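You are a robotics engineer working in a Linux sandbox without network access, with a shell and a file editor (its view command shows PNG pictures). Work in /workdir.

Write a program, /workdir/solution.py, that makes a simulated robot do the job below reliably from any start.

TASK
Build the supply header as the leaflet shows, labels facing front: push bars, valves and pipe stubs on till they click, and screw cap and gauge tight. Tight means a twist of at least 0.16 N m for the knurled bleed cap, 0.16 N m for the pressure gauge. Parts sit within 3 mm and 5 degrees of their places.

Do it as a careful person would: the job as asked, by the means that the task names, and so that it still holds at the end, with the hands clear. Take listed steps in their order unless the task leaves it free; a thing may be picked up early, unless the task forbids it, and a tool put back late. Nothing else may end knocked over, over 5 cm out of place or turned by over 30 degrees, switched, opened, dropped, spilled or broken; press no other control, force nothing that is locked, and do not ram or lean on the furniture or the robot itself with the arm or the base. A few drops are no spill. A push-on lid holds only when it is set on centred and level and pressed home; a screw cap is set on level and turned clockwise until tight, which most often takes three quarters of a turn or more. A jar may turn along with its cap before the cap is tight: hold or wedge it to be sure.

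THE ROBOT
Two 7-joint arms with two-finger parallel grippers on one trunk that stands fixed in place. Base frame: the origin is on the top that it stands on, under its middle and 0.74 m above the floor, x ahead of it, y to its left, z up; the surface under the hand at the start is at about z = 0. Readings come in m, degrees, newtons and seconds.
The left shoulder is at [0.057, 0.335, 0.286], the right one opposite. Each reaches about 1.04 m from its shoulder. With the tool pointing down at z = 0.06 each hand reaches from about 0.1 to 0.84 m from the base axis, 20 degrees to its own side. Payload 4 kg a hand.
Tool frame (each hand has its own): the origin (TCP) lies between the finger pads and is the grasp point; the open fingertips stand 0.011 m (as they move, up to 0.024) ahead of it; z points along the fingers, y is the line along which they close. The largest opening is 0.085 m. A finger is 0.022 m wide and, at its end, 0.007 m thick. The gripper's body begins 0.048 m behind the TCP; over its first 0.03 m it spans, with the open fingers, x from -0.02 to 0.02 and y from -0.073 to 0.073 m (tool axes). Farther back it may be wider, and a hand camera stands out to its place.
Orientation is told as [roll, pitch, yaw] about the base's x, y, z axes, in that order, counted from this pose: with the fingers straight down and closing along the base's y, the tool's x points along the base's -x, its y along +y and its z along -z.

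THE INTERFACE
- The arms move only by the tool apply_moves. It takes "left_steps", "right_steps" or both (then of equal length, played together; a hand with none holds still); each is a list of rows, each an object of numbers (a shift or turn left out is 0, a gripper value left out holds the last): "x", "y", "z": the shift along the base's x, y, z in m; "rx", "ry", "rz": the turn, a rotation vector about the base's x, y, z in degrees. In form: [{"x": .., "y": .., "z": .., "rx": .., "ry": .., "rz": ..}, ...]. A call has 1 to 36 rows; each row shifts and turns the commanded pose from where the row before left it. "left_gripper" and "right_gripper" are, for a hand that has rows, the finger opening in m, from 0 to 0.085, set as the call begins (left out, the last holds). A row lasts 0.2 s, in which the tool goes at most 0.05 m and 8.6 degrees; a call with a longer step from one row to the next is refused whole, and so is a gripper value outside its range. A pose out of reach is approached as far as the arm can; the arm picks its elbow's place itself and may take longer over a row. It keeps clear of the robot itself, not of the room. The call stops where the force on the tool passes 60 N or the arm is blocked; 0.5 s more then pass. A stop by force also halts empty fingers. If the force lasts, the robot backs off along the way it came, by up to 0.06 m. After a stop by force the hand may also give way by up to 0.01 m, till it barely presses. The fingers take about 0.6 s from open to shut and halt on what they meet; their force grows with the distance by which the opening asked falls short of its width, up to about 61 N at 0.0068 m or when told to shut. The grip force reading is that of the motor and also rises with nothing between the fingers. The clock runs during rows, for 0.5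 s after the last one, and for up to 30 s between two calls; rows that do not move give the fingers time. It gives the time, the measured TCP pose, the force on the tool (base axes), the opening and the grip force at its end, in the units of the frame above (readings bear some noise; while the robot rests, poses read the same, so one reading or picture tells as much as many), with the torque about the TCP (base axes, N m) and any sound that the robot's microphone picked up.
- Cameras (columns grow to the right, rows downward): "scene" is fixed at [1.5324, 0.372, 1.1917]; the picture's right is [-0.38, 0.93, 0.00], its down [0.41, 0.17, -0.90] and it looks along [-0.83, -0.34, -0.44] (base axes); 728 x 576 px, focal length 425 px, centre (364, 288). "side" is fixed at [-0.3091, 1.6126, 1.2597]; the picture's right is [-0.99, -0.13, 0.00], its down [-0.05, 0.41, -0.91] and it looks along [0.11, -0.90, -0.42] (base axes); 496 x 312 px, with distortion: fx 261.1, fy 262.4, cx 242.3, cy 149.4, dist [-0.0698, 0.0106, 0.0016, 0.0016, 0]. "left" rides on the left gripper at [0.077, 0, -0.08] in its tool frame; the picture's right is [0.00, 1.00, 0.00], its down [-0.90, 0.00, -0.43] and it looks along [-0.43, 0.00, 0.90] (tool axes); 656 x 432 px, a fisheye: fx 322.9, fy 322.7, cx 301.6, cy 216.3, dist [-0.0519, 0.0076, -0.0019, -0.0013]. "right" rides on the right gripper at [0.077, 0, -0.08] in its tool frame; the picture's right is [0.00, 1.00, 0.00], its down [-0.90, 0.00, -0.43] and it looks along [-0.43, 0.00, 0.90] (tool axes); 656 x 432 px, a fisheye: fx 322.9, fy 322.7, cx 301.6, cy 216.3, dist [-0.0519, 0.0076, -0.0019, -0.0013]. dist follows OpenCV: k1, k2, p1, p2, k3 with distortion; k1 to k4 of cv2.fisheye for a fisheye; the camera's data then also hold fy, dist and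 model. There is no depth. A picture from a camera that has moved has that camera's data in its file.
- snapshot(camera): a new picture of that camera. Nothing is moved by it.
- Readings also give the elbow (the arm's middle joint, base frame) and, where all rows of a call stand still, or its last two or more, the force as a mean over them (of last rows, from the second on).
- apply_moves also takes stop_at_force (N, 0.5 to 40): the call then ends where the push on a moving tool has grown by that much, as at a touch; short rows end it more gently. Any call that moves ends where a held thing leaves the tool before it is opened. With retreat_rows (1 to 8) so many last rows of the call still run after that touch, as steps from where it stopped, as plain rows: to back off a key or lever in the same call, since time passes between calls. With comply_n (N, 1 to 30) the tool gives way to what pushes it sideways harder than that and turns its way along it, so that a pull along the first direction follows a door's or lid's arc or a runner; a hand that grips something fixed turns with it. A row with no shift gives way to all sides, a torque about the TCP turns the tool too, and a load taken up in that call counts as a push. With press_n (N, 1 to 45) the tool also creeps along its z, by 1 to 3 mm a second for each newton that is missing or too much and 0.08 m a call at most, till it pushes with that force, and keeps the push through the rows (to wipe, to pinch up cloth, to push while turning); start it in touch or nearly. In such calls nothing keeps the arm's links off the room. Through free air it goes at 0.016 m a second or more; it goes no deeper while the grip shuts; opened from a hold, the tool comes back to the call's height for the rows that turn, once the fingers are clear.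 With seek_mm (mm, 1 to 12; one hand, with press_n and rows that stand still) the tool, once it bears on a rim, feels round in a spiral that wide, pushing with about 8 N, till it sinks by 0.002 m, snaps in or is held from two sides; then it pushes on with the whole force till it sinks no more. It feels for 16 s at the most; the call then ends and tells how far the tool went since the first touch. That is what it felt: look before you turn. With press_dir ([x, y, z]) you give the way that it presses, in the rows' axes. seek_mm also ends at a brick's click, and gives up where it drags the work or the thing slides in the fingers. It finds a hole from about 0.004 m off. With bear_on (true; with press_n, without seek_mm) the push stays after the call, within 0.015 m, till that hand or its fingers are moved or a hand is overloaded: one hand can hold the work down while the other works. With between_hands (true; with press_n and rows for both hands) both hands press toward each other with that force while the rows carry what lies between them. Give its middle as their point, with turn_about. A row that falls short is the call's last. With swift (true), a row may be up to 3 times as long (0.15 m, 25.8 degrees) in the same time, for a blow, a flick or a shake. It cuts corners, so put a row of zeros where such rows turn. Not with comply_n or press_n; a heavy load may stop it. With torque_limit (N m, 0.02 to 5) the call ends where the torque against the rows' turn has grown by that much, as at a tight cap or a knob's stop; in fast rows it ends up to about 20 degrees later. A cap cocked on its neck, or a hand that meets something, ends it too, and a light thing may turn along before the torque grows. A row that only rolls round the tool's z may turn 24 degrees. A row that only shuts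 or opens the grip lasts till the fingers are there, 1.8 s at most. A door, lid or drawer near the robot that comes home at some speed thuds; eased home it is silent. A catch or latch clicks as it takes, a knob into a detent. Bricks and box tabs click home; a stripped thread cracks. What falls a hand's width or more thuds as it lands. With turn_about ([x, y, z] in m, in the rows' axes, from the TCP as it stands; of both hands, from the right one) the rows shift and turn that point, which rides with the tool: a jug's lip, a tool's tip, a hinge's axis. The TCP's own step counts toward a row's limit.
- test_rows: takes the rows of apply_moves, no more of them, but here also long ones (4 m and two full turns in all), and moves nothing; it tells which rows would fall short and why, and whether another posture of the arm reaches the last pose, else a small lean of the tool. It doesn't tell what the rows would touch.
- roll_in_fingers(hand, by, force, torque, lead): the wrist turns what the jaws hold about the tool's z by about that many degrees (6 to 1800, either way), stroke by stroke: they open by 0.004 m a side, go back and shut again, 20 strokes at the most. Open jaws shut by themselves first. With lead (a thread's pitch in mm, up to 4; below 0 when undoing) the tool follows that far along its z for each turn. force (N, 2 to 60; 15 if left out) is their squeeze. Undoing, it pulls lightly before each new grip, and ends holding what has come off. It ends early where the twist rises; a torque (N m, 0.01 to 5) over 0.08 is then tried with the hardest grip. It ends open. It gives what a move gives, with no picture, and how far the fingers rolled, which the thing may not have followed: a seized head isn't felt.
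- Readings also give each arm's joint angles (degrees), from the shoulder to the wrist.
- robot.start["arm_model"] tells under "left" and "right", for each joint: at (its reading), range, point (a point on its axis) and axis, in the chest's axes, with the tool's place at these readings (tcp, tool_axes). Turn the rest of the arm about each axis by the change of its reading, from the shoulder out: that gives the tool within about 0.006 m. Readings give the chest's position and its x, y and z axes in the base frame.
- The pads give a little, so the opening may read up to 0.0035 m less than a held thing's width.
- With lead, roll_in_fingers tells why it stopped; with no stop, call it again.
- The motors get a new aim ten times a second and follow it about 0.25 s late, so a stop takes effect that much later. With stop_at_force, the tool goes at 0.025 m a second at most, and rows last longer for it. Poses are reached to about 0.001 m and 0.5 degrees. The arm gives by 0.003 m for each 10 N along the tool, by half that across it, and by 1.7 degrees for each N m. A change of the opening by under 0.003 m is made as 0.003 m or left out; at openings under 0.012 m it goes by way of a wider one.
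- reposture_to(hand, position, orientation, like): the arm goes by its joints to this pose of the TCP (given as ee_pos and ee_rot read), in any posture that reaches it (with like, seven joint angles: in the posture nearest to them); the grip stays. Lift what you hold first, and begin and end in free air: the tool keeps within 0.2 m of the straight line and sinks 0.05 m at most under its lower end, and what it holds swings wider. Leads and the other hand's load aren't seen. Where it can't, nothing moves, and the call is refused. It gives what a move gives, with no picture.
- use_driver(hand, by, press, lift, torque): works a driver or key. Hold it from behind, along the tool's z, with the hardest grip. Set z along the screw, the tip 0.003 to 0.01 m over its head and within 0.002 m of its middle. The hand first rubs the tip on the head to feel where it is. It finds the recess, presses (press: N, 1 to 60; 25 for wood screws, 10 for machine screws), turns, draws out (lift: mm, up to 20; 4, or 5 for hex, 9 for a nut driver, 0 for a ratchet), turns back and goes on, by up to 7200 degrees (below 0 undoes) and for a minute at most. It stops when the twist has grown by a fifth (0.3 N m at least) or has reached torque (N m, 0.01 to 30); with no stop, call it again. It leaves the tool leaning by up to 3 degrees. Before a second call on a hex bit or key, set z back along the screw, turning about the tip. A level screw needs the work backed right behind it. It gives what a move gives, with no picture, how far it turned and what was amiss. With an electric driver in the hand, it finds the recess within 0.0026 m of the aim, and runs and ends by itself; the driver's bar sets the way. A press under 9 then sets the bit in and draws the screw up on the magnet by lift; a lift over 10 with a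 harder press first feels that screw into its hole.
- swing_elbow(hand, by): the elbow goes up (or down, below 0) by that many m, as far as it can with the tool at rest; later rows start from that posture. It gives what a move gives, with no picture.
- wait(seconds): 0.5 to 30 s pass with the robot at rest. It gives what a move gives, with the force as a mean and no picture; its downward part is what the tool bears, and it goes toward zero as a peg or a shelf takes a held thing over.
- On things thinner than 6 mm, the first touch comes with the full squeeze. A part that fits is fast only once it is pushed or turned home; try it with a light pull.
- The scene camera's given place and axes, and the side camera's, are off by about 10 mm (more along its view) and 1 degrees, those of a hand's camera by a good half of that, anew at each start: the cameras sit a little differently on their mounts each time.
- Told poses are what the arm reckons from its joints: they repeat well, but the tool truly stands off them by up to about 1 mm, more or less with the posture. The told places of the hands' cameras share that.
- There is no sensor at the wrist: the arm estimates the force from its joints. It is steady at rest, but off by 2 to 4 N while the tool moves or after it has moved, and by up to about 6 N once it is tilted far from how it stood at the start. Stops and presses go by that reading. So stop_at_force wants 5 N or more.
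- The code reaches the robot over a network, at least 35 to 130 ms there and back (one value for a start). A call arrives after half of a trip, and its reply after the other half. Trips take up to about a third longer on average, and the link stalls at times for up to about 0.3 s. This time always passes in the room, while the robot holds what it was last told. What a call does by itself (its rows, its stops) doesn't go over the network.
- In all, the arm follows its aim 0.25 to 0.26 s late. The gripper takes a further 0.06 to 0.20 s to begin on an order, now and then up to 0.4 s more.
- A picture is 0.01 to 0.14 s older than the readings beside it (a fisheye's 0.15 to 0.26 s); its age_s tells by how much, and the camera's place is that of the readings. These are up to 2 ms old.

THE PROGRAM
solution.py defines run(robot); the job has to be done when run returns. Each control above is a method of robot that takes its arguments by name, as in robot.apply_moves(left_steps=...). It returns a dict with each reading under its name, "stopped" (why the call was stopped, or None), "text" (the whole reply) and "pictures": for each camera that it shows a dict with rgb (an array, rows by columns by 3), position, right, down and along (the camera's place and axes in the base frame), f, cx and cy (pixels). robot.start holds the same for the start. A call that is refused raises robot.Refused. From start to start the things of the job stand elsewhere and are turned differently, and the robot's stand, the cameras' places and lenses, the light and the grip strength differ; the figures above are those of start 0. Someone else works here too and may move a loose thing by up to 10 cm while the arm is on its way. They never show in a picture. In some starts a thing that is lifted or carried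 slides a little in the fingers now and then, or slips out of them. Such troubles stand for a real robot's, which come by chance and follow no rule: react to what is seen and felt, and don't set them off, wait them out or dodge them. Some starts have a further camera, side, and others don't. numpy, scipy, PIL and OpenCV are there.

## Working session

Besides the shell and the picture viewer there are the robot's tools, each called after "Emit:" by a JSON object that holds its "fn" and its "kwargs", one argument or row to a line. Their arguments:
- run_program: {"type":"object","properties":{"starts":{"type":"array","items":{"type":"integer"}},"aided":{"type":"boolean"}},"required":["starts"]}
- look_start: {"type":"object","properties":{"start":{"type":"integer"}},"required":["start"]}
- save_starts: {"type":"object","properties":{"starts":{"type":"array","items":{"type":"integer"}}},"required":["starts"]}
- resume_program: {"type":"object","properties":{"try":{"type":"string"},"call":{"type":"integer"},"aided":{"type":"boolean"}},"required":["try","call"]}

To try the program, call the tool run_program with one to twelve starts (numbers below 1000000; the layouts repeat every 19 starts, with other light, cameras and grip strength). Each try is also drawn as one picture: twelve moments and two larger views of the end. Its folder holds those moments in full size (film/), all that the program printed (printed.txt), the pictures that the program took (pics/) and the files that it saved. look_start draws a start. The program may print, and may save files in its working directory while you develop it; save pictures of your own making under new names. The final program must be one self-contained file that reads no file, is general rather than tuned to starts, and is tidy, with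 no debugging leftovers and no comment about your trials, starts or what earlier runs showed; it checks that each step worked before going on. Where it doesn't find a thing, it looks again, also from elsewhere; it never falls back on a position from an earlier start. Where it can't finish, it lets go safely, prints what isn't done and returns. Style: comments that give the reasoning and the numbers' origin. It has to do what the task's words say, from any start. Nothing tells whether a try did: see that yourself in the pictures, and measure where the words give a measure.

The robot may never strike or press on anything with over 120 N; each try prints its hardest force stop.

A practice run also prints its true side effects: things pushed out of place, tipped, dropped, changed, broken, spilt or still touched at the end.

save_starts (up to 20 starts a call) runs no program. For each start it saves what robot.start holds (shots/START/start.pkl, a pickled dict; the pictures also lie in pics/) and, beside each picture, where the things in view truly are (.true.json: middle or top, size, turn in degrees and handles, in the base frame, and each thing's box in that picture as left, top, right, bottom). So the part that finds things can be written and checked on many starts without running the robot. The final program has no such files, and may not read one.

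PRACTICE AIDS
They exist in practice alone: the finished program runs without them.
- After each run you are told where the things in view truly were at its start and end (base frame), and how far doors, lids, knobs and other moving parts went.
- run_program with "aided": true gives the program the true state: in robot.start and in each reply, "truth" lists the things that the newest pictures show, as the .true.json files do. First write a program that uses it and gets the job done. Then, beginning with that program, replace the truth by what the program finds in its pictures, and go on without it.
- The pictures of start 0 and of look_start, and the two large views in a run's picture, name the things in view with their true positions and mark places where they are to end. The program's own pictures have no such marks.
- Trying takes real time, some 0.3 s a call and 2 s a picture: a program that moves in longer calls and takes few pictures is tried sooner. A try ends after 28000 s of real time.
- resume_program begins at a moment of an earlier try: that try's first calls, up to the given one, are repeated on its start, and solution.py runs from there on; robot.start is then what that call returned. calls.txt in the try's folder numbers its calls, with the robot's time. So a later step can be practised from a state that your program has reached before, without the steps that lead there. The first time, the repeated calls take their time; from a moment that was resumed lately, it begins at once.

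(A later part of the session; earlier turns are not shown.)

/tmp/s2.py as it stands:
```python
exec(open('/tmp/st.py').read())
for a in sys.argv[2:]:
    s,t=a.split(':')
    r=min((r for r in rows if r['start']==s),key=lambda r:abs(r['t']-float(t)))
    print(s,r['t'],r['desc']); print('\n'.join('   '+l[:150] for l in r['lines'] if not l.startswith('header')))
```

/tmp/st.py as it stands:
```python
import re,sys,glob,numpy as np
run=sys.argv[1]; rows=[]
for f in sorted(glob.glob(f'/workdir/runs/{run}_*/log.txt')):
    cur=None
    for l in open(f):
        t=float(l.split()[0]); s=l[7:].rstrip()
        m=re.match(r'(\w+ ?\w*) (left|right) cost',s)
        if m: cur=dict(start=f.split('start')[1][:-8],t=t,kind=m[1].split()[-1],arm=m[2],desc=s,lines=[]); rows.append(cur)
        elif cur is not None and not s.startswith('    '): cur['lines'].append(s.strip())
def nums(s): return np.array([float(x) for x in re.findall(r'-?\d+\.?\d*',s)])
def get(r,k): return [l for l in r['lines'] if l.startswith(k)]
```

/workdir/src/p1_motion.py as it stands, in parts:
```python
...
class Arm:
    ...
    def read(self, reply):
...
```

```bash
cd /workdir; python3 /tmp/s2.py 016 146:860 151:640; for x in 146:893.2 151:667.5 141:708.9 140:595.3; do s=${x%:*}; t=${x#*:}; grep -B2 -A1 -E "^[0-9]+ $t apply" runs/016_start$s/trace.txt | sed -e 's/apply_moves//; s/\(left\|right\) joints allow.*//' | cut -c1-230; echo; done
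```

```text
146 860.1 blue valve left cost 5.9 from [0.144, 0.497, 0.027] lean 15/15 yaw 22/30 w 27 tip 33 seat
   locate 0.91 0.89 (0.6 0.4 0.0|-0.0 0.0 -0.5) true(-0.5 -0.1 -0.0|yaw -0.5 tilt 0/0)
   grip (0.1 0.5 1.0|-0.1 -0.1 0.2) -1.0
   hand col 0.94 loose 0.68 (-0.3 0.4 -0.8|0.1 -0.0 -1.0) true(0.1 0.0 0.4|yaw 2.0 tilt 0/0)
   above (-0.3 0.1 21.8|-0.1 -0.0 -0.0) true(-0.3 0.9 0.5|yaw 1.9 tilt 0/0)
   touch (-0.0 -0.4 11.2|-0.0 -0.1 -0.0) [ 0.1 -2.2 -6.6]
   press 32 True (0.5 0.1 -2.2|-0.3 0.3 -0.5) [-1.14 -1.42 17.99]
   inspect 0.91 2.2 true(0.6 -0.1 0.3|yaw 4.9 tilt 1/0)
   yaw 5.9 true(0.6 -0.1 0.3|yaw 4.9 tilt 1/0)
   TWISTED
   inspect 0.92 1.3 true(0.8 -0.1 0.4|yaw 4.9 tilt 0/0)
   yaw 4.6 true(0.8 -0.1 0.4|yaw 4.9 tilt 0/0)
   TWISTED
   inspect 0.91 1.8 true(0.4 0.1 0.4|yaw 3.9 tilt 1/0)
   yaw 4.5 true(0.4 0.1 0.4|yaw 3.9 tilt 1/0)
   TWISTED
151 627.4 blue valve left cost 5.7 from [0.24, 0.592, 0.027] lean 15/15 yaw 31/30 w 27 tip 38 seat
   locate 0.9 0.92 (0.0 -0.1 0.0|-0.0 0.0 -0.1) true(-0.2 -1.6 -0.0|yaw 0.1 tilt 0/0)
   grip (0.6 0.1 0.0|0.1 0.3 -0.1) -0.6
   hand col 0.97 loose 0.79 (0.1 0.9 0.2|0.1 -0.0 0.5) true(-0.3 -1.3 0.1|yaw 0.6 tilt 1/0)
   above (0.4 0.7 22.5|0.0 0.1 -0.1) true(-1.0 -1.2 0.5|yaw 0.1 tilt 1/0)
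   touch (0.6 -0.1 11.5|-0.0 -0.0 -0.1) [ 3.5  0.3 -2.6]
   press 32 False (1.8 0.3 -1.1|-0.5 -0.5 -0.2) [ 2.69 -1.78 19.93]
   press 40 True (1.5 -0.1 -11.2|-0.4 -0.3 -0.5) [ 2.48 -3.82 30.89]
   inspect 0.96 -0.5 true(0.5 -1.6 -0.8|yaw 5.0 tilt 0/0)
   yaw 5.2 true(0.5 -1.6 -0.8|yaw 5.0 tilt 0/0)
   TWISTED
   inspect 0.93 -0.5 true(0.2 -1.3 -1.0|yaw 4.9 tilt 1/0)
   yaw 5.0 true(0.2 -1.3 -1.0|yaw 4.9 tilt 1/0)
   TWISTED
   inspect 0.93 -0.4 true(0.1 -1.6 -0.8|yaw 4.9 tilt 0/0)
   yaw 4.0 true(0.1 -1.6 -0.8|yaw 4.9 tilt 0/0)
   TWISTED
389 891.2  lx9[0.3, -0.3, -40.3, -0.2, -0.0, -0.3] stop_at_force=10 -> p[225.8, 329.0, 111.1] r[-0.3, 15.1, 29.9] F[-0.5, -1.2, 1.0] T[-0.04, 0.12, 0.09] w0.0389 
390 892.4  lx1[0.0, 0.0, 0.0, 0.0, 0.0, 0.0] left_gripper=0.0 -> p[225.7, 329.0, 111.1] r[-0.2, 15.1, 29.9] F[-0.56, -1.27, 1.28] T[0.01, 0.14, 0.08] w0.0256 
391 893.2  lx1[0.1, -0.3, 0.0, -0.0, -0.0, -5.9] -> p[225.4, 328.7, 111.0] r[-0.2, 15.3, 24.4] F[-1.7, -2.8, 0.8] T[0.0, 0.0, 0.23] w0.0252 
392 894.1  lx1[0.0, 0.0, 0.0, 0.0, 0.0, 0.0] left_gripper=0.039 -> p[226.2, 329.2, 111.0] r[-0.1, 14.8, 23.9] F[-0.83, -1.3, 0.36] T[0.01, -0.2, 0.13] w0.0396 

317 665.7  lx9[0.2, -0.2, -40.5, 0.0, -0.0, 0.0] stop_at_force=10 -> p[227.0, 375.8, 117.3] r[0.1, 15.1, 30.0] F[1.1, -3.0, 1.4] T[0.38, 0.21, 0.02] w0.0388 
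318 666.7  lx1[0.0, 0.0, 0.0, 0.0, 0.0, 0.0] left_gripper=0.0 -> p[227.8, 374.4, 117.5] r[-0.2, 15.0, 29.9] F[2.6, -4.67, 1.47] T[0.13, 0.01, -0.02] w0.026 
319 667.5  lx1[0.1, -0.5, -0.0, -0.0, 0.0, -5.2] -> p[228.1, 374.0, 117.4] r[-0.2, 14.6, 24.9] F[2.2, -4.3, 4.2] T[0.13, 0.01, -0.05] w0.0252 
320 668.7  lx1[0.0, 0.0, 0.0, 0.0, 0.0, 0.0] left_gripper=0.039 -> p[227.5, 374.6, 117.4] r[0.3, 14.8, 25.0] F[1.17, -3.06, 1.23] T[0.39, -0.09, 0.01] w0.0396 

318 706.8  lx8[0.2, 0.4, -39.3, -0.0, -0.1, 0.1] stop_at_force=10 -> p[226.5, 73.1, 111.4] r[-0.2, 15.2, 29.9] F[0.5, 0.8, 1.0] T[0.06, 0.08, 0.08] w0.0395 
319 707.9  lx1[0.0, 0.0, 0.0, 0.0, 0.0, 0.0] left_gripper=0.0 -> p[226.3, 72.9, 111.4] r[-0.2, 15.2, 30.3] F[0.26, 0.62, 0.96] T[0.0, 0.05, 0.06] w0.0252 
320 708.9  lx2[0.2, -0.6, 0.0, -0.0, -0.0, -10.8] -> p[226.5, 72.5, 111.7] r[-0.3, 15.3, 19.5] F[-0.5, 1.2, 1.0] T[-0.14, -0.06, 0.23] w0.0252 
321 709.9  lx1[0.0, 0.0, 0.0, 0.0, 0.0, 0.0] left_gripper=0.039 -> p[226.5, 72.5, 111.6] r[-0.3, 15.3, 19.5] F[-0.4, 1.44, 0.75] T[-0.16, -0.08, 0.11] w0.0392 

288 593.0  lx8[0.0, -0.2, -39.4, -0.3, 0.1, -0.2] stop_at_force=10 -> p[226.0, 269.7, 112.4] r[0.2, 15.1, -29.7] F[-1.0, -1.1, 1.1] T[0.1, 0.13, -0.08] w0.0393 
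289 594.4  lx1[0.0, 0.0, 0.0, 0.0, 0.0, 0.0] left_gripper=0.0 -> p[225.9, 269.8, 112.5] r[-0.1, 14.6, -29.8] F[-0.75, -0.76, -0.03] T[0.07, 0.18, -0.11] w0.0252 
290 595.3  lx2[0.3, 0.5, -0.0, 0.0, 0.0, 10.8] -> p[226.3, 270.1, 112.5] r[-0.2, 14.9, -19.7] F[-0.7, -1.8, 0.3] T[-0.12, 0.25, -0.28] w0.0252 
291 596.3  lx1[0.0, 0.0, 0.0, 0.0, 0.0, 0.0] left_gripper=0.039 -> p[226.3, 270.2, 112.5] r[-0.2, 14.9, -19.1] F[-0.42, -1.19, -0.7] T[-0.04, 0.31, -0.09] w0.0395 
```

```bash
cd /workdir; cat > /tmp/s5.py <<'E'
exec(open('/tmp/st.py').read())
for k in('gauge','cap'):
  for r in rows:
    if r['kind']==k and get(r,'roll'):
        print(r['start'],k,r['arm'][0],'touch',nums(get(r,'touch')[0])[2],'S' if get(r,'SEEK') else ' ',[(nums(l)[0].item(),nums(l)[1].item(),int(nums(l)[2])) for l in get(r,'roll')],get(r,'inspect')[0][8:50])
E={}
for r in rows:
    for l in get(r,'inspect')[:1]: n=nums(l); E.setdefault(r['kind'],[]).append([n[0],n[1],n[4]])
for k,v in E.items(): v=np.array(v); print(k,len(v),'min',v.min(0),'med',np.median(v,0),'max',v.max(0))
E={}
for r in rows:
    p=get(r,'press')
    if p: E.setdefault(r['kind'],[]).append((len(p),len(get(r,'TOP')),nums(p[-1])[3],nums(get(r,'touch')[0])[2]))
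for k,v in E.items(): v=np.array(v); print(k,len(v),'presses',np.bincount(v[:,0].astype(int)),'top',v[:,1].sum(),'z',np.percentile(v[:,2],[0,10,50,90,100]),'touch',np.percentile(v[:,3],[0,10,50,90,100]))
E
python3 /tmp/s5.py 016; grep -h roll_in runs/016_start141/trace.txt | cut -c1-700 | head -4
```

```text
133 gauge r touch 4.8   [(96.0, 950.0, 6), (95.7, 118.0, 3)] 0.9 0.9 true(-1.0 0.9 -0.1|yaw 0.0 tilt 0/
135 gauge r touch 8.2 S [(95.5, 960.0, 6), (93.8, 113.0, 3)] 0.84 0.5 true(-0.6 0.1 -0.7|yaw 0.0 tilt 0
136 gauge r touch 9.6 S [(93.7, 930.0, 6), (93.3, 130.0, 3)] 0.91 0.7 true(0.7 -0.2 -0.1|yaw 0.0 tilt 0
140 gauge r touch 4.9   [(93.8, 950.0, 6), (93.4, 117.0, 3)] 0.89 0.1 true(0.4 -0.3 -0.1|yaw 0.0 tilt 0
141 gauge l touch 5.5   [(95.0, 870.0, 6), (93.8, 193.0, 4)] 0.84 0.4 true(-0.1 -0.4 0.2|yaw 0.0 tilt 0
143 gauge r touch 5.1   [(95.0, 990.0, 6), (93.4, 71.0, 3)] 0.93 0.4 true(0.7 0.4 -0.2|yaw 0.0 tilt 0/
145 gauge r touch 10.5 S [(95.1, 940.0, 6), (93.4, 120.0, 3)] 0.87 0.3 true(0.3 -1.0 0.0|yaw 0.0 tilt 0/
146 gauge r touch 5.8   [(95.1, 930.0, 6), (93.3, 131.0, 3)] 0.89 -0.3 true(0.4 -0.4 0.4|yaw 0.0 tilt 0
147 gauge r touch 4.9   [(93.8, 960.0, 6), (93.3, 113.0, 3)] 0.89 0.0 true(0.1 0.1 0.4|yaw 0.0 tilt 0/0
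148 gauge r touch 5.0   [(93.7, 970.0, 6), (93.9, 94.0, 3)] 0.89 0.3 true(0.7 0.7 0.3|yaw 0.0 tilt 0/0
150 gauge r touch 5.0   [(94.6, 970.0, 6), (93.8, 95.0, 3)] 0.83 0.3 true(-0.6 0.4 0.2|yaw 0.0 tilt 0/
151 gauge r touch 5.0   [(94.4, 960.0, 6), (94.6, 113.0, 3)] 0.91 0.4 true(0.2 -1.0 0.7|yaw 0.0 tilt 0/
133 cap r touch 4.5   [(83.7, 970.0, 6), (83.9, 95.0, 3)] 0.62 -1.1 true(-0.8 0.8 0.5|yaw 0.0 tilt 0
135 cap l touch 10.5 S [(84.0, 820.0, 6), (82.5, 250.0, 4)] 0.94 0.3 true(0.2 -0.9 0.0|yaw 0.0 tilt 0/
136 cap r touch 5.1   [(82.1, 970.0, 6), (82.3, 130.0, 3)] 0.84 -0.6 true(1.0 -0.2 0.3|yaw 0.0 tilt 0
140 cap r touch 5.1   [(82.2, 970.0, 6), (81.8, 95.0, 3)] 0.75 -0.8 true(0.8 -0.4 0.7|yaw 0.0 tilt 0
141 cap l touch 5.2   [(83.4, 850.0, 6), (83.7, 230.0, 5)] 0.96 1.8 true(0.4 -0.3 0.9|yaw 0.0 tilt 0/
143 cap r touch 10.0 S [(82.7, 1020.0, 6), (82.6, 71.0, 3)] 0.97 1.5 true(0.6 0.6 0.1|yaw 0.0 tilt 0/0
145 cap r touch 5.6   [(83.2, 970.0, 6), (83.5, 95.0, 3)] 0.57 -1.8 true(0.2 -0.8 1.0|yaw 0.0 tilt 0
146 cap r touch 5.8   [(82.7, 970.0, 6), (82.5, 99.0, 3)] 0.5 -1.7 true(0.6 -0.2 0.9|yaw 0.0 tilt 0/
146 cap l touch 7.3   [(87.3, -970.0, 6), (85.1, 941.0, 7)] 0.96 1.4 true(1.5 0.0 1.5|yaw 0.0 tilt 0/0
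147 cap l touch 10.3 S [(82.3, 810.0, 6), (81.1, 270.0, 4)] 0.94 0.3 true(-0.0 -0.7 0.4|yaw 0.0 tilt 0
148 cap r touch 5.0   [(82.3, 1020.0, 6), (82.5, 60.0, 3)] 0.95 -1.3 true(1.1 0.1 0.7|yaw 0.0 tilt 0/
150 cap r touch 5.8   [(82.8, 970.0, 6), (82.0, 95.0, 3)] 0.58 -1.2 true(-0.5 0.7 0.9|yaw 0.0 tilt 0
151 cap l touch 10.0 S [(84.4, 800.0, 5), (83.3, 271.0, 4)] 0.96 0.2 true(0.4 -0.2 -0.3|yaw 0.0 tilt 0
bar 24 min [ 0.79 -0.   -0.6 ] med [0.82 0.4  0.3 ] max [0.88 0.8  1.  ]
gauge 12 min [ 0.83 -0.3  -0.7 ] med [0.89 0.35 0.1 ] max [0.93 0.9  0.7 ]
cap 13 min [ 0.5 -1.8 -0.3] med [ 0.94 -0.6   0.7 ] max [0.97 1.8  1.5 ]
valve 68 min [ 0.83 -1.1  -1.  ] med [0.93 0.2  0.  ] max [0.96 5.4  1.4 ]
stub 60 min [ 0.82 -4.9  -0.7 ] med [ 0.92 -0.4   0.2 ] max [0.95 2.8  0.9 ]
112 253.4 roll_in_fingers hand=left by=1800 force=20 torque=0.35 lead=1.7 -> p[223.1, 16.6, 95.0] r[-0.5, -0.1, -105.0] F[-0.76, -0.45, 0.59] T[-0.02, -0.08, -0.16] w0.0612 fingers rolled: 870.0 | strokes: 6
113 290.0 roll_in_fingers hand=left by=1800 force=20 torque=0.35 lead=1.7 -> p[223.1, 16.9, 93.8] r[0.0, 0.6, 43.5] F[1.28, 0.13, -0.34] T[-0.11, 0.08, 0.01] w0.0609 fingers rolled: 193.0 | strokes: 4 | stopped: the twist at the wrist rose to the torque asked for
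134 375.3 roll_in_fingers hand=left by=1800 force=20 torque=0.35 lead=1.7 -> p[307.5, 17.3, 83.4] r[-0.5, 0.0, -85.1] F[0.73, -0.74, 0.77] T[0.12, 0.05, -0.05] w0.0413 fingers rolled: 850.0 | strokes: 6
135 421.4 roll_in_fingers hand=left by=1800 force=20 torque=0.35 lead=1.7 -> p[307.2, 16.4, 83.7] r[0.3, 0.3, 86.9] F[-0.45, -0.3, -0.18] T[0.05, -0.03, -0.04] w0.0413 fingers rolled: 230.0 | strokes: 5 | stopped: the twist at the wrist rose to the torque asked forTraceback (most recent call last):
  File "/tmp/s5.py", line 13, in <module>
    if p: E.setdefault(r['kind'],[]).append((len(p),len(get(r,'TOP')),nums(p[-1])[3],nums(get(r,'touch')[0])[2]))
                                                                                          ~~~~~~~~~~~~~~^^^
IndexError: list index out of range
```

```bash
cd /workdir; for x in 133:715.5 141:860.0 143:747.9 143:850.2; do s=${x%:*}; t=${x#*:}; grep -B1 "^ *$t TROUBLE" runs/016_start$s/log.txt | cut -c1-150; awk -v t=$t '($2+0>t-6 && $2+0<=t+0.01) || ($2=="reposture_to" && last>t-6 && last<=t+0.01) {print} {if($2+0>0) last=$2+0}' runs/016_start$s/trace.txt | tail -n 6 | sed -e 's/apply_moves//; s/\(left\|right\) joints allow.*//' | cut -c1-330; echo; done; grep -c reposture_to runs/016*/trace.txt | tr '\n' ' '
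```

```text
 679.1 blue valve right cost 4.5 from [0.22, 0.328, 0.083] lean 14/15 yaw 34/30 w 27 tip 22 seat
 715.5 TROUBLE right arm: no way to [0.224 0.328 0.18 ]
366 711.8 test_rows rx6[65.5, 70.8, -280.2, 8.3, -12.0, -4.1] ->  right hand would fall short: row 2, 3, 4, 6 (row 2: the arm would meet the other arm; short by 0.02 m and 0.0 degrees; no clear posture reaches the last pose from here; it does with the tool turned by [4.0, 14.0, 3.0] degrees about the base axes)
367 713.1 reposture_to hand=right position=[0.158, 0.258, 0.38] orientation=[0.0, 0.0, 34.429] like=[83.443, 45.582, 14.124, 24.187, -10.715, 110.751, 137.173] -> p[158.3, 257.7, 380.1] r[0.0, 0.0, 34.5] F[-2.1, -0.9, 0.6] T[0.19, -0.31, -0.02] w0.0388 head pan, tilt: [43.8, 59.3]
368 713.1 test_rows rx6[65.2, 70.3, -280.0, 8.2, -12.3, -4.5] ->  right hand would fall short: row 2, 3, 4, 6 (row 2: the arm would meet the other arm; short by 0.023 m and 0.0 degrees; no clear posture reaches the last pose from here; it does with the tool turned by [4.0, 14.0, 3.0] degrees about the base axes)
369 715.5 reposture_to hand=right position=[0.158, 0.258, 0.38] orientation=[0.0, 0.0, 34.429] like=[75.275, 47.367, -26.182, 23.058, 20.433, 111.367, 128.505] -> p[158.3, 257.6, 379.9] r[-0.1, 0.0, 34.4] F[0.0, 0.1, -0.7] T[-0.05, 0.1, 0.06] w0.0388 head pan, tilt: [43.8, 59.3]
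370 715.5 test_rows rx6[65.2, 70.4, -279.8, 8.3, -12.2, -4.4] ->  right hand would fall short: row 2, 3, 4, 6 (row 2: the arm would meet the other arm; short by 0.022 m and 0.0 degrees; no clear posture reaches the last pose from here; it does with the tool turned by [4.0, 14.0, 3.0] degrees about the base axes)
371 715.5 test_rows rx7[165.4, -227.1, -157.1, -4.3, 14.1, -33.9] ->  every row is in reach

 847.5 blue stub left cost 0.7 from [0.115, -0.208, 0.04] lean 0/0 yaw 119/60 w 17 tip 37 seat
 860.0 TROUBLE left arm: no way to [ 0.115 -0.208  0.146]
414 855.9 test_rows lx12[108.0, 393.1, -229.6, -0.3, -0.0, -59.3] ->  left hand would fall short: row 2, 3, 4 (row 2: the arm would meet the other arm; short by 0.013 m and 0.0 degrees; another posture of the arm reaches the last pose)
415 857.5 reposture_to hand=left position=[0.115, -0.208, 0.38] orientation=[0.0, 0.0, 119.112] like=[78.953, 33.834, -11.924, 47.018, 6.675, 99.633, -26.935] -> p[115.6, -207.7, 379.4] r[-0.1, -0.1, 119.2] F[-0.7, 0.5, -0.3] T[-0.02, -0.2, 0.08] w0.0287 
416 857.5 test_rows lx12[107.4, 393.1, -229.0, -0.2, -0.1, -59.2] ->  left hand would fall short: row 2, 3, 4 (row 2: the arm would meet the other arm; short by 0.018 m and 0.0 degrees; another posture of the arm reaches the last pose)
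417 860.0 reposture_to hand=left position=[0.115, -0.208, 0.38] orientation=[0.0, 0.0, 119.112] like=[94.002, 33.574, 23.389, 48.188, -12.931, 100.197, -15.699] -> p[115.3, -208.6, 379.9] r[0.0, -0.1, 119.3] F[0.7, -0.5, -0.4] T[0.04, 0.21, 0.05] w0.0287 
418 860.0 test_rows lx12[107.7, 394.0, -229.5, -0.2, -0.2, -59.3] ->  left hand would fall short: row 2, 3, 4 (row 2: the arm would meet the other arm; short by 0.015 m and 0.0 degrees; another posture of the arm reaches the last pose)
419 860.0 test_rows lx17[134.9, 731.0, -131.4, -13.6, 9.0, -125.8] ->  every row is in reach

 723.7 blue valve right cost 6.0 from [0.124, 0.241, 0.027] lean 15/15 yaw 0/-0 w 27 tip 33 seat
 747.9 TROUBLE right arm: no way to [0.132 0.241 0.136]
353 743.9 test_rows rx8[14.8, -170.7, -268.5, -0.2, 15.1, -0.4] ->  right hand would fall short: row 2, 3, 4 (row 2: the arm would meet the other arm; short by 0.025 m and 0.0 degrees; another posture of the arm reaches the last pose)
354 745.3 reposture_to hand=right position=[0.213, 0.241, 0.38] orientation=[0.0, 0.0, 0.416] like=[79.627, 44.22, 19.136, 27.391, -14.008, 109.426, 110.003] -> p[212.4, 241.4, 379.7] r[0.0, 0.0, 0.3] F[1.4, 0.2, 0.1] T[-0.29, 0.22, -0.04] w0.0392 
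355 745.3 test_rows rx8[14.4, -170.6, -268.5, -0.2, 15.1, -0.4] ->  right hand would fall short: row 2, 3, 4 (row 2: the arm would meet the other arm; short by 0.026 m and 0.0 degrees; another posture of the arm reaches the last pose)
356 747.9 reposture_to hand=right position=[0.213, 0.241, 0.38] orientation=[0.0, 0.0, 0.416] like=[70.237, 45.489, -20.885, 26.198, 15.674, 109.536, 100.547] -> p[212.0, 240.8, 379.8] r[0.1, -0.1, 0.3] F[2.0, 0.2, -2.5] T[-0.19, 0.29, -0.06] w0.0392 
357 747.9 test_rows rx8[14.8, -170.0, -268.6, -0.3, 15.2, -0.4] ->  right hand would fall short: row 2, 3, 4 (row 2: the arm would meet the other arm; short by 0.026 m and 0.0 degrees; another posture of the arm reaches the last pose)
358 747.9 test_rows rx9[107.8, -431.2, -157.0, 2.7, 14.8, -22.1] ->  every row is in reach

 811.1 blue valve right cost 7.0 from [0.203, 0.394, 0.027] lean 15/15 yaw 62/30 w 27 tip 33 seat
 850.2 TROUBLE right arm: no way to [0.205 0.392 0.136]
414 846.3 test_rows rx9[63.5, -187.1, -268.5, 13.2, -6.9, -32.0] ->  right hand would fall short: row 1, 2, 3, 4, 5 (row 1: the arm would meet the other arm; short by 0.072 m and 7.0 degrees; another posture of the arm reaches the last pose)
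415 847.8 reposture_to hand=right position=[0.157, 0.256, 0.38] orientation=[0.0, 0.0, 61.891] like=[78.869, 45.231, -7.404, 25.231, 5.564, 109.649, 159.66] -> p[157.0, 255.6, 379.9] r[0.0, 0.0, 61.8] F[0.4, -0.3, -1.7] T[-0.27, 0.02, 0.01] w0.0395 
416 847.8 test_rows rx9[62.6, -186.7, -268.7, 13.1, -7.0, -31.9] ->  right hand would fall short: row 1, 2, 3, 4, 5 (row 1: the arm would meet the other arm; short by 0.072 m and 7.0 degrees; another posture of the arm reaches the last pose)
417 850.2 reposture_to hand=right position=[0.157, 0.256, 0.38] orientation=[0.0, 0.0, 61.891] like=[87.587, 45.502, 30.984, 26.097, -23.198, 111.089, 168.347] -> p[156.5, 256.4, 380.1] r[0.0, 0.2, 62.0] F[2.1, -0.5, -1.7] T[-0.22, 0.28, -0.03] w0.0395 
418 850.2 test_rows rx9[63.1, -187.5, -268.9, 13.3, -7.1, -32.1] ->  right hand would fall short: row 1, 2, 3, 4, 5 (row 1: the arm would meet the other arm; short by 0.072 m and 7.0 degrees; another posture of the arm reaches the last pose)
419 850.2 test_rows rx14[169.2, -602.5, -131.6, -1.2, 16.6, -115.9] ->  every row is in reach

runs/016_start133/trace.txt:8 runs/016_start135/trace.txt:1 runs/016_start136/trace.txt:6 runs/016_start140/trace.txt:4 runs/016_start141/trace.txt:6 runs/016_start143/trace.txt:10 runs/016_start145/trace.txt:1 runs/016_start146/trace.txt:2 runs/016_start147/trace.txt:2 runs/016_start148/trace.txt:6 runs/016_start150/trace.txt:2 runs/016_start151/trace.txt:2 
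```

```bash
cd /workdir; python3 /tmp/s2.py 016 135:64 135:186 143:95 147:64 | cut -c1-170; grep -h "fall short" runs/016*/trace.txt | cut -c1-400 | head -12
```

```text
135 64.2 blue bar right cost 2.2 from [0.413, 0.26, 0.025] lean 15/15 yaw -97/-90 w 26 tip 6 seat
   locate 0.69 0.81 (0.3 -0.9 0.2|0.0 -0.0 -0.0) true(-1.2 0.7 -0.2|yaw -0.3 tilt 0/0)
   TROUBLE the fingers met something on the way down to the blue bar
   perched? red bar 0.02 0.24
   perched? blue bar 0.06 0.28
   survey 17 [('red bar', [0.42, 0.541, 0.013])]
135 186.0 blue bar right cost 2.9 from [0.443, 0.254, 0.025] lean 15/15 yaw -97/-90 w 26 tip 6 seat
   locate 0.7 0.81 (0.3 -1.0 0.1|0.0 -0.0 0.0) true(-1.0 0.4 -0.1|yaw 0.2 tilt 0/0)
   grip (-0.7 0.4 -0.3|0.2 -0.0 0.2) -0.2
   hand col 0.79 loose 0.73 (0.0 0.8 -0.2|0.2 -0.4 0.1) true(-0.5 0.1 -0.0|yaw -0.1 tilt 0/0)
   above (-0.1 0.1 22.7|0.2 0.1 -0.1) true(0.2 0.7 -0.4|yaw 0.2 tilt 0/0)
   touch (-0.4 -0.4 4.0|0.5 0.1 -0.0) [-1.1  1.1 -4.6]
   press 32 True (-0.6 -0.8 0.1|0.8 0.1 0.1) [ -4.38 -13.13  18.63]
   inspect 0.85 0.7 true(-1.1 -0.0 0.2|yaw -0.0 tilt 0/0)
143 121.5 blue bar left cost 4.6 from [0.425, -0.047, 0.013] lean 20/45 yaw 11/11 w 15 tip 42 TIP [0.4, -0.05, 0.0] up 1
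   locate 0.75 0.84 (0.4 0.3 -0.1|-0.0 -0.0 -0.1) true(-0.2 0.5 0.0|yaw 0.0 tilt 90/90)
   TROUBLE the fingers met something on the way down to the blue bar
   perched? blue bar 0.03 0.23
   survey 16 [('blue bar', [0.423, 0.022, 0.013])]
147 63.7 red bar left cost 1.2 from [0.417, 0.537, 0.025] lean 0/0 yaw -86/-90 w 26 tip 3 seat
   locate 0.0 0.2 (0.3 -0.0 0.0|-0.0 0.0 -0.2) true(47.1 80.2 -0.1|yaw -1.0 tilt 0/0)
   TROUBLE the red bar is no longer where it was
   perched? red bar 0.03 0.25
   perched? blue bar 0.02 0.28
   survey 17 [('red valve', [0.288, 0.571, 0.012])]
363 679.1 test_rows rx25[-52.9, 312.5, -153.3, -3.4, 0.7, 279.6] ->  right hand would fall short: row 21, 22, 23, 25 (row 21: the arm would meet the other arm; short by 0.023 m and 0.0 degrees; no clear posture reaches the last pose from here; it does with the tool turned by [4.0, 14.0, 3.0] degrees about the base axes)
366 711.8 test_rows rx6[65.5, 70.8, -280.2, 8.3, -12.0, -4.1] ->  right hand would fall short: row 2, 3, 4, 6 (row 2: the arm would meet the other arm; short by 0.02 m and 0.0 degrees; no clear posture reaches the last pose from here; it does with the tool turned by [4.0, 14.0, 3.0] degrees about the base axes)
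368 713.1 test_rows rx6[65.2, 70.3, -280.0, 8.2, -12.3, -4.5] ->  right hand would fall short: row 2, 3, 4, 6 (row 2: the arm would meet the other arm; short by 0.023 m and 0.0 degrees; no clear posture reaches the last pose from here; it does with the tool turned by [4.0, 14.0, 3.0] degrees about the base axes)
370 715.5 test_rows rx6[65.2, 70.4, -279.8, 8.3, -12.2, -4.4] ->  right hand would fall short: row 2, 3, 4, 6 (row 2: the arm would meet the other arm; short by 0.022 m and 0.0 degrees; no clear posture reaches the last pose from here; it does with the tool turned by [4.0, 14.0, 3.0] degrees about the base axes)
352 737.7 test_rows rx16[168.3, -813.7, 244.0, -0.4, -0.3, -130.1] ->  right hand would fall short: row 1 (row 1: the arm would meet the other arm; short by 0.128 m and 0.0 degrees; another posture of the arm reaches the last pose)
411 847.5 test_rows lx17[-0.0, 56.6, -69.0, -0.4, -0.2, -0.0] ->  left hand would fall short: row 7, 8, 9 (row 7: the arm would meet the other arm; short by 0.017 m and 0.0 degrees; another posture of the arm reaches the last pose)
414 855.9 test_rows lx12[108.0, 393.1, -229.6, -0.3, -0.0, -59.3] ->  left hand would fall short: row 2, 3, 4 (row 2: the arm would meet the other arm; short by 0.013 m and 0.0 degrees; another posture of the arm reaches the last pose)
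416 857.5 test_rows lx12[107.4, 393.1, -229.0, -0.2, -0.1, -59.2] ->  left hand would fall short: row 2, 3, 4 (row 2: the arm would meet the other arm; short by 0.018 m and 0.0 degrees; another posture of the arm reaches the last pose)
418 860.0 test_rows lx12[107.7, 394.0, -229.5, -0.2, -0.2, -59.3] ->  left hand would fall short: row 2, 3, 4 (row 2: the arm would meet the other arm; short by 0.015 m and 0.0 degrees; another posture of the arm reaches the last pose)
350 735.4 test_rows rx22[-159.3, 558.3, -289.4, 10.8, 3.4, 144.6] ->  right hand would fall short: row 16, 17, 18 (row 16: the arm would meet the other arm; short by 0.027 m and 0.0 degrees; another posture of the arm reaches the last pose)
353 743.9 test_rows rx8[14.8, -170.7, -268.5, -0.2, 15.1, -0.4] ->  right hand would fall short: row 2, 3, 4 (row 2: the arm would meet the other arm; short by 0.025 m and 0.0 degrees; another posture of the arm reaches the last pose)
355 745.3 test_rows rx8[14.4, -170.6, -268.5, -0.2, 15.1, -0.4] ->  right hand would fall short: row 2, 3, 4 (row 2: the arm would meet the other arm; short by 0.026 m and 0.0 degrees; another posture of the arm reaches the last pose)
```

```bash
cd /workdir; for x in 016_start135:117.0 015_start116:0 016_start143:130.7; do s=${x%:*}; grep -m1 -B3 -A2 "stopped in row" runs/$s/trace.txt | sed -e 's/apply_moves//; s/\(left\|right\) joints allow a turn about the tool.s z of//' | cut -c1-260; echo; done; python3 - <<'E'
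import pickle
for d in ('016_start135','015_start116','016_start143'):
    rec=pickle.load(open(f'/workdir/runs/{d}/rec.pkl','rb')); last=None
    for e in rec[1:32]:
        t=[x for x in e['truth'] or [] if 'cold' in x['name']]
        if t and (t[0]['centre'],t[0]['yaw'])!=last: last=(t[0]['centre'],t[0]['yaw']); print(d,e['reply']['time'],last)
E
```

```text
58 113.1 wait seconds=0.5 ->  head pan, tilt: [36.5, 57.4]
59 113.1 snapshot camera=right ->  
60 115.0  rx2[-0.4, -1.1, -39.4, 0.0, -0.0, -0.4] -> p[413.0, 254.9, 68.6] r[-0.1, 14.9, -96.8] F[-0.6, 1.5, -0.6] T[-0.16, -0.13, 0.04] w0.0384 : [240.0, -180.0] | head pan, tilt: [36.5, 57.4]
61 117.0  rx8[-0.2, 0.8, -38.9, 0.1, -0.1, 0.1] stop_at_force=10 -> p[414.5, 255.2, 50.6] r[0.1, 14.8, -96.8] F[-2.0, 0.2, 1.5] T[-0.17, -0.35, -0.02] w0.0384 : [240.0, -180.0] | head pan, tilt: [36.5, 57.4] | stopped in row 7 (right hand): the force on the to
62 118.1  rx1[0.0, 0.0, 0.0, 0.0, 0.0, 0.0] right_gripper=0.05 -> p[412.8, 255.3, 50.1] r[0.0, 14.8, -96.8] F[-0.47, 0.76, -1.03] T[0.0, -0.17, 0.03] w0.0503 : [240.0, -180.0] | head pan, tilt: [36.5, 57.4]
63 119.5  rx4[0.0, 0.0, 60.0, 0.0, 0.0, 0.0] -> p[412.9, 255.5, 110.6] r[0.1, 14.9, -96.8] F[-0.2, 1.3, -0.3] T[-0.09, -0.04, -0.03] w0.0503 : [230.0, -180.0] | head pan, tilt: [36.5, 57.4]

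55 100.4 wait seconds=0.5 ->  
56 100.4 snapshot camera=left ->  
57 101.7  lx3[0.0, -0.3, -40.3, 0.1, -0.2, 0.1] -> p[407.1, 539.0, 67.9] r[0.1, 0.1, -90.5] F[0.4, -0.2, -0.2] T[-0.12, -0.05, -0.07] w0.0385 : [300.0, -180.0]
58 103.6  lx9[0.8, 0.3, -40.0, -0.1, 0.1, 0.0] stop_at_force=10 -> p[407.8, 539.3, 48.6] r[0.2, 0.1, -90.5] F[-1.5, 0.4, 1.6] T[-0.03, -0.27, -0.14] w0.0385 : [300.0, -180.0] | stopped in row 7 (left hand): the force on the tool changed by as much as was asked
59 104.6  lx1[0.0, 0.0, 0.0, 0.0, 0.0, 0.0] left_gripper=0.05 -> p[407.8, 539.3, 48.5] r[0.2, 0.1, -90.5] F[-1.03, 0.12, -0.02] T[-0.04, -0.2, -0.15] w0.0504 : [300.0, -180.0]
60 106.0  lx4[0.0, 0.0, 60.0, 0.0, 0.0, 0.0] -> p[407.9, 538.6, 108.2] r[0.2, 0.2, -90.5] F[-0.2, -0.5, 0.4] T[0.06, 0.02, -0.11] w0.0504 : [300.0, -180.0]

64 111.0 snapshot camera=left ->  
65 112.1  lx2[-0.8, 0.2, -12.6, -0.2, -0.4, -0.1] -> p[306.4, 98.6, 84.3] r[-0.3, 0.1, 89.9] F[0.9, 0.6, -4.2] T[-0.16, 0.2, 0.04] w0.026 : [200.0, -300.0]
66 113.1  lx2[-0.1, 0.4, -9.7, 0.0, 0.0, 0.0] stop_at_force=7 -> p[305.3, 99.4, 75.3] r[-0.3, 0.1, 89.9] F[-0.5, 0.8, -3.5] T[-0.08, -0.03, -0.02] w0.026 : [200.0, -300.0]
67 114.9  lx5[1.0, -0.4, -24.7, 0.0, 0.0, 0.0] stop_at_force=7 -> p[306.9, 98.8, 53.5] r[-0.3, 0.2, 89.9] F[1.0, 0.5, -3.2] T[-0.12, 0.37, 0.06] w0.026 : [200.0, -300.0] | stopped in row 5 (left hand): the force on the tool changed by as much as was asked; the
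68 117.1  lx8[0.0, 0.0, 0.0, 0.0, 0.0, 0.0] press_n=32 press_dir=[0, 0, -1] -> p[306.9, 98.7, 52.3] r[-0.3, 0.2, 89.9] F[-3.19, 3.89, 23.82] T[0.13, 0.23, 0.11] w0.026 : [200.0, -300.0] | heard: snap
69 118.7  lx1[0.0, 0.0, 0.0, 0.0, 0.0, 0.0] left_gripper=0.038 -> p[306.9, 98.7, 52.4] r[-0.3, 0.2, 89.9] F[0.86, 0.47, -1.28] T[-0.04, 0.25, 0.12] w0.0384 : [200.0, -300.0]

016_start135 8.8 ([0.412, 0.26, 0.025], -97.0)
016_start135 125.0 ([0.442, 0.253, 0.025], -97.0)
016_start135 243.0 ([0.223, 0.401, 0.094], -90.0)
016_start135 254.2 ([0.223, 0.4, 0.049], -90.0)
015_start116 9.8 ([0.412, 0.26, 0.025], -97.0)
016_start143 8.9 ([0.425, -0.046, 0.013], 100.0)
016_start143 139.7 ([0.423, 0.022, 0.013], 100.0)
```

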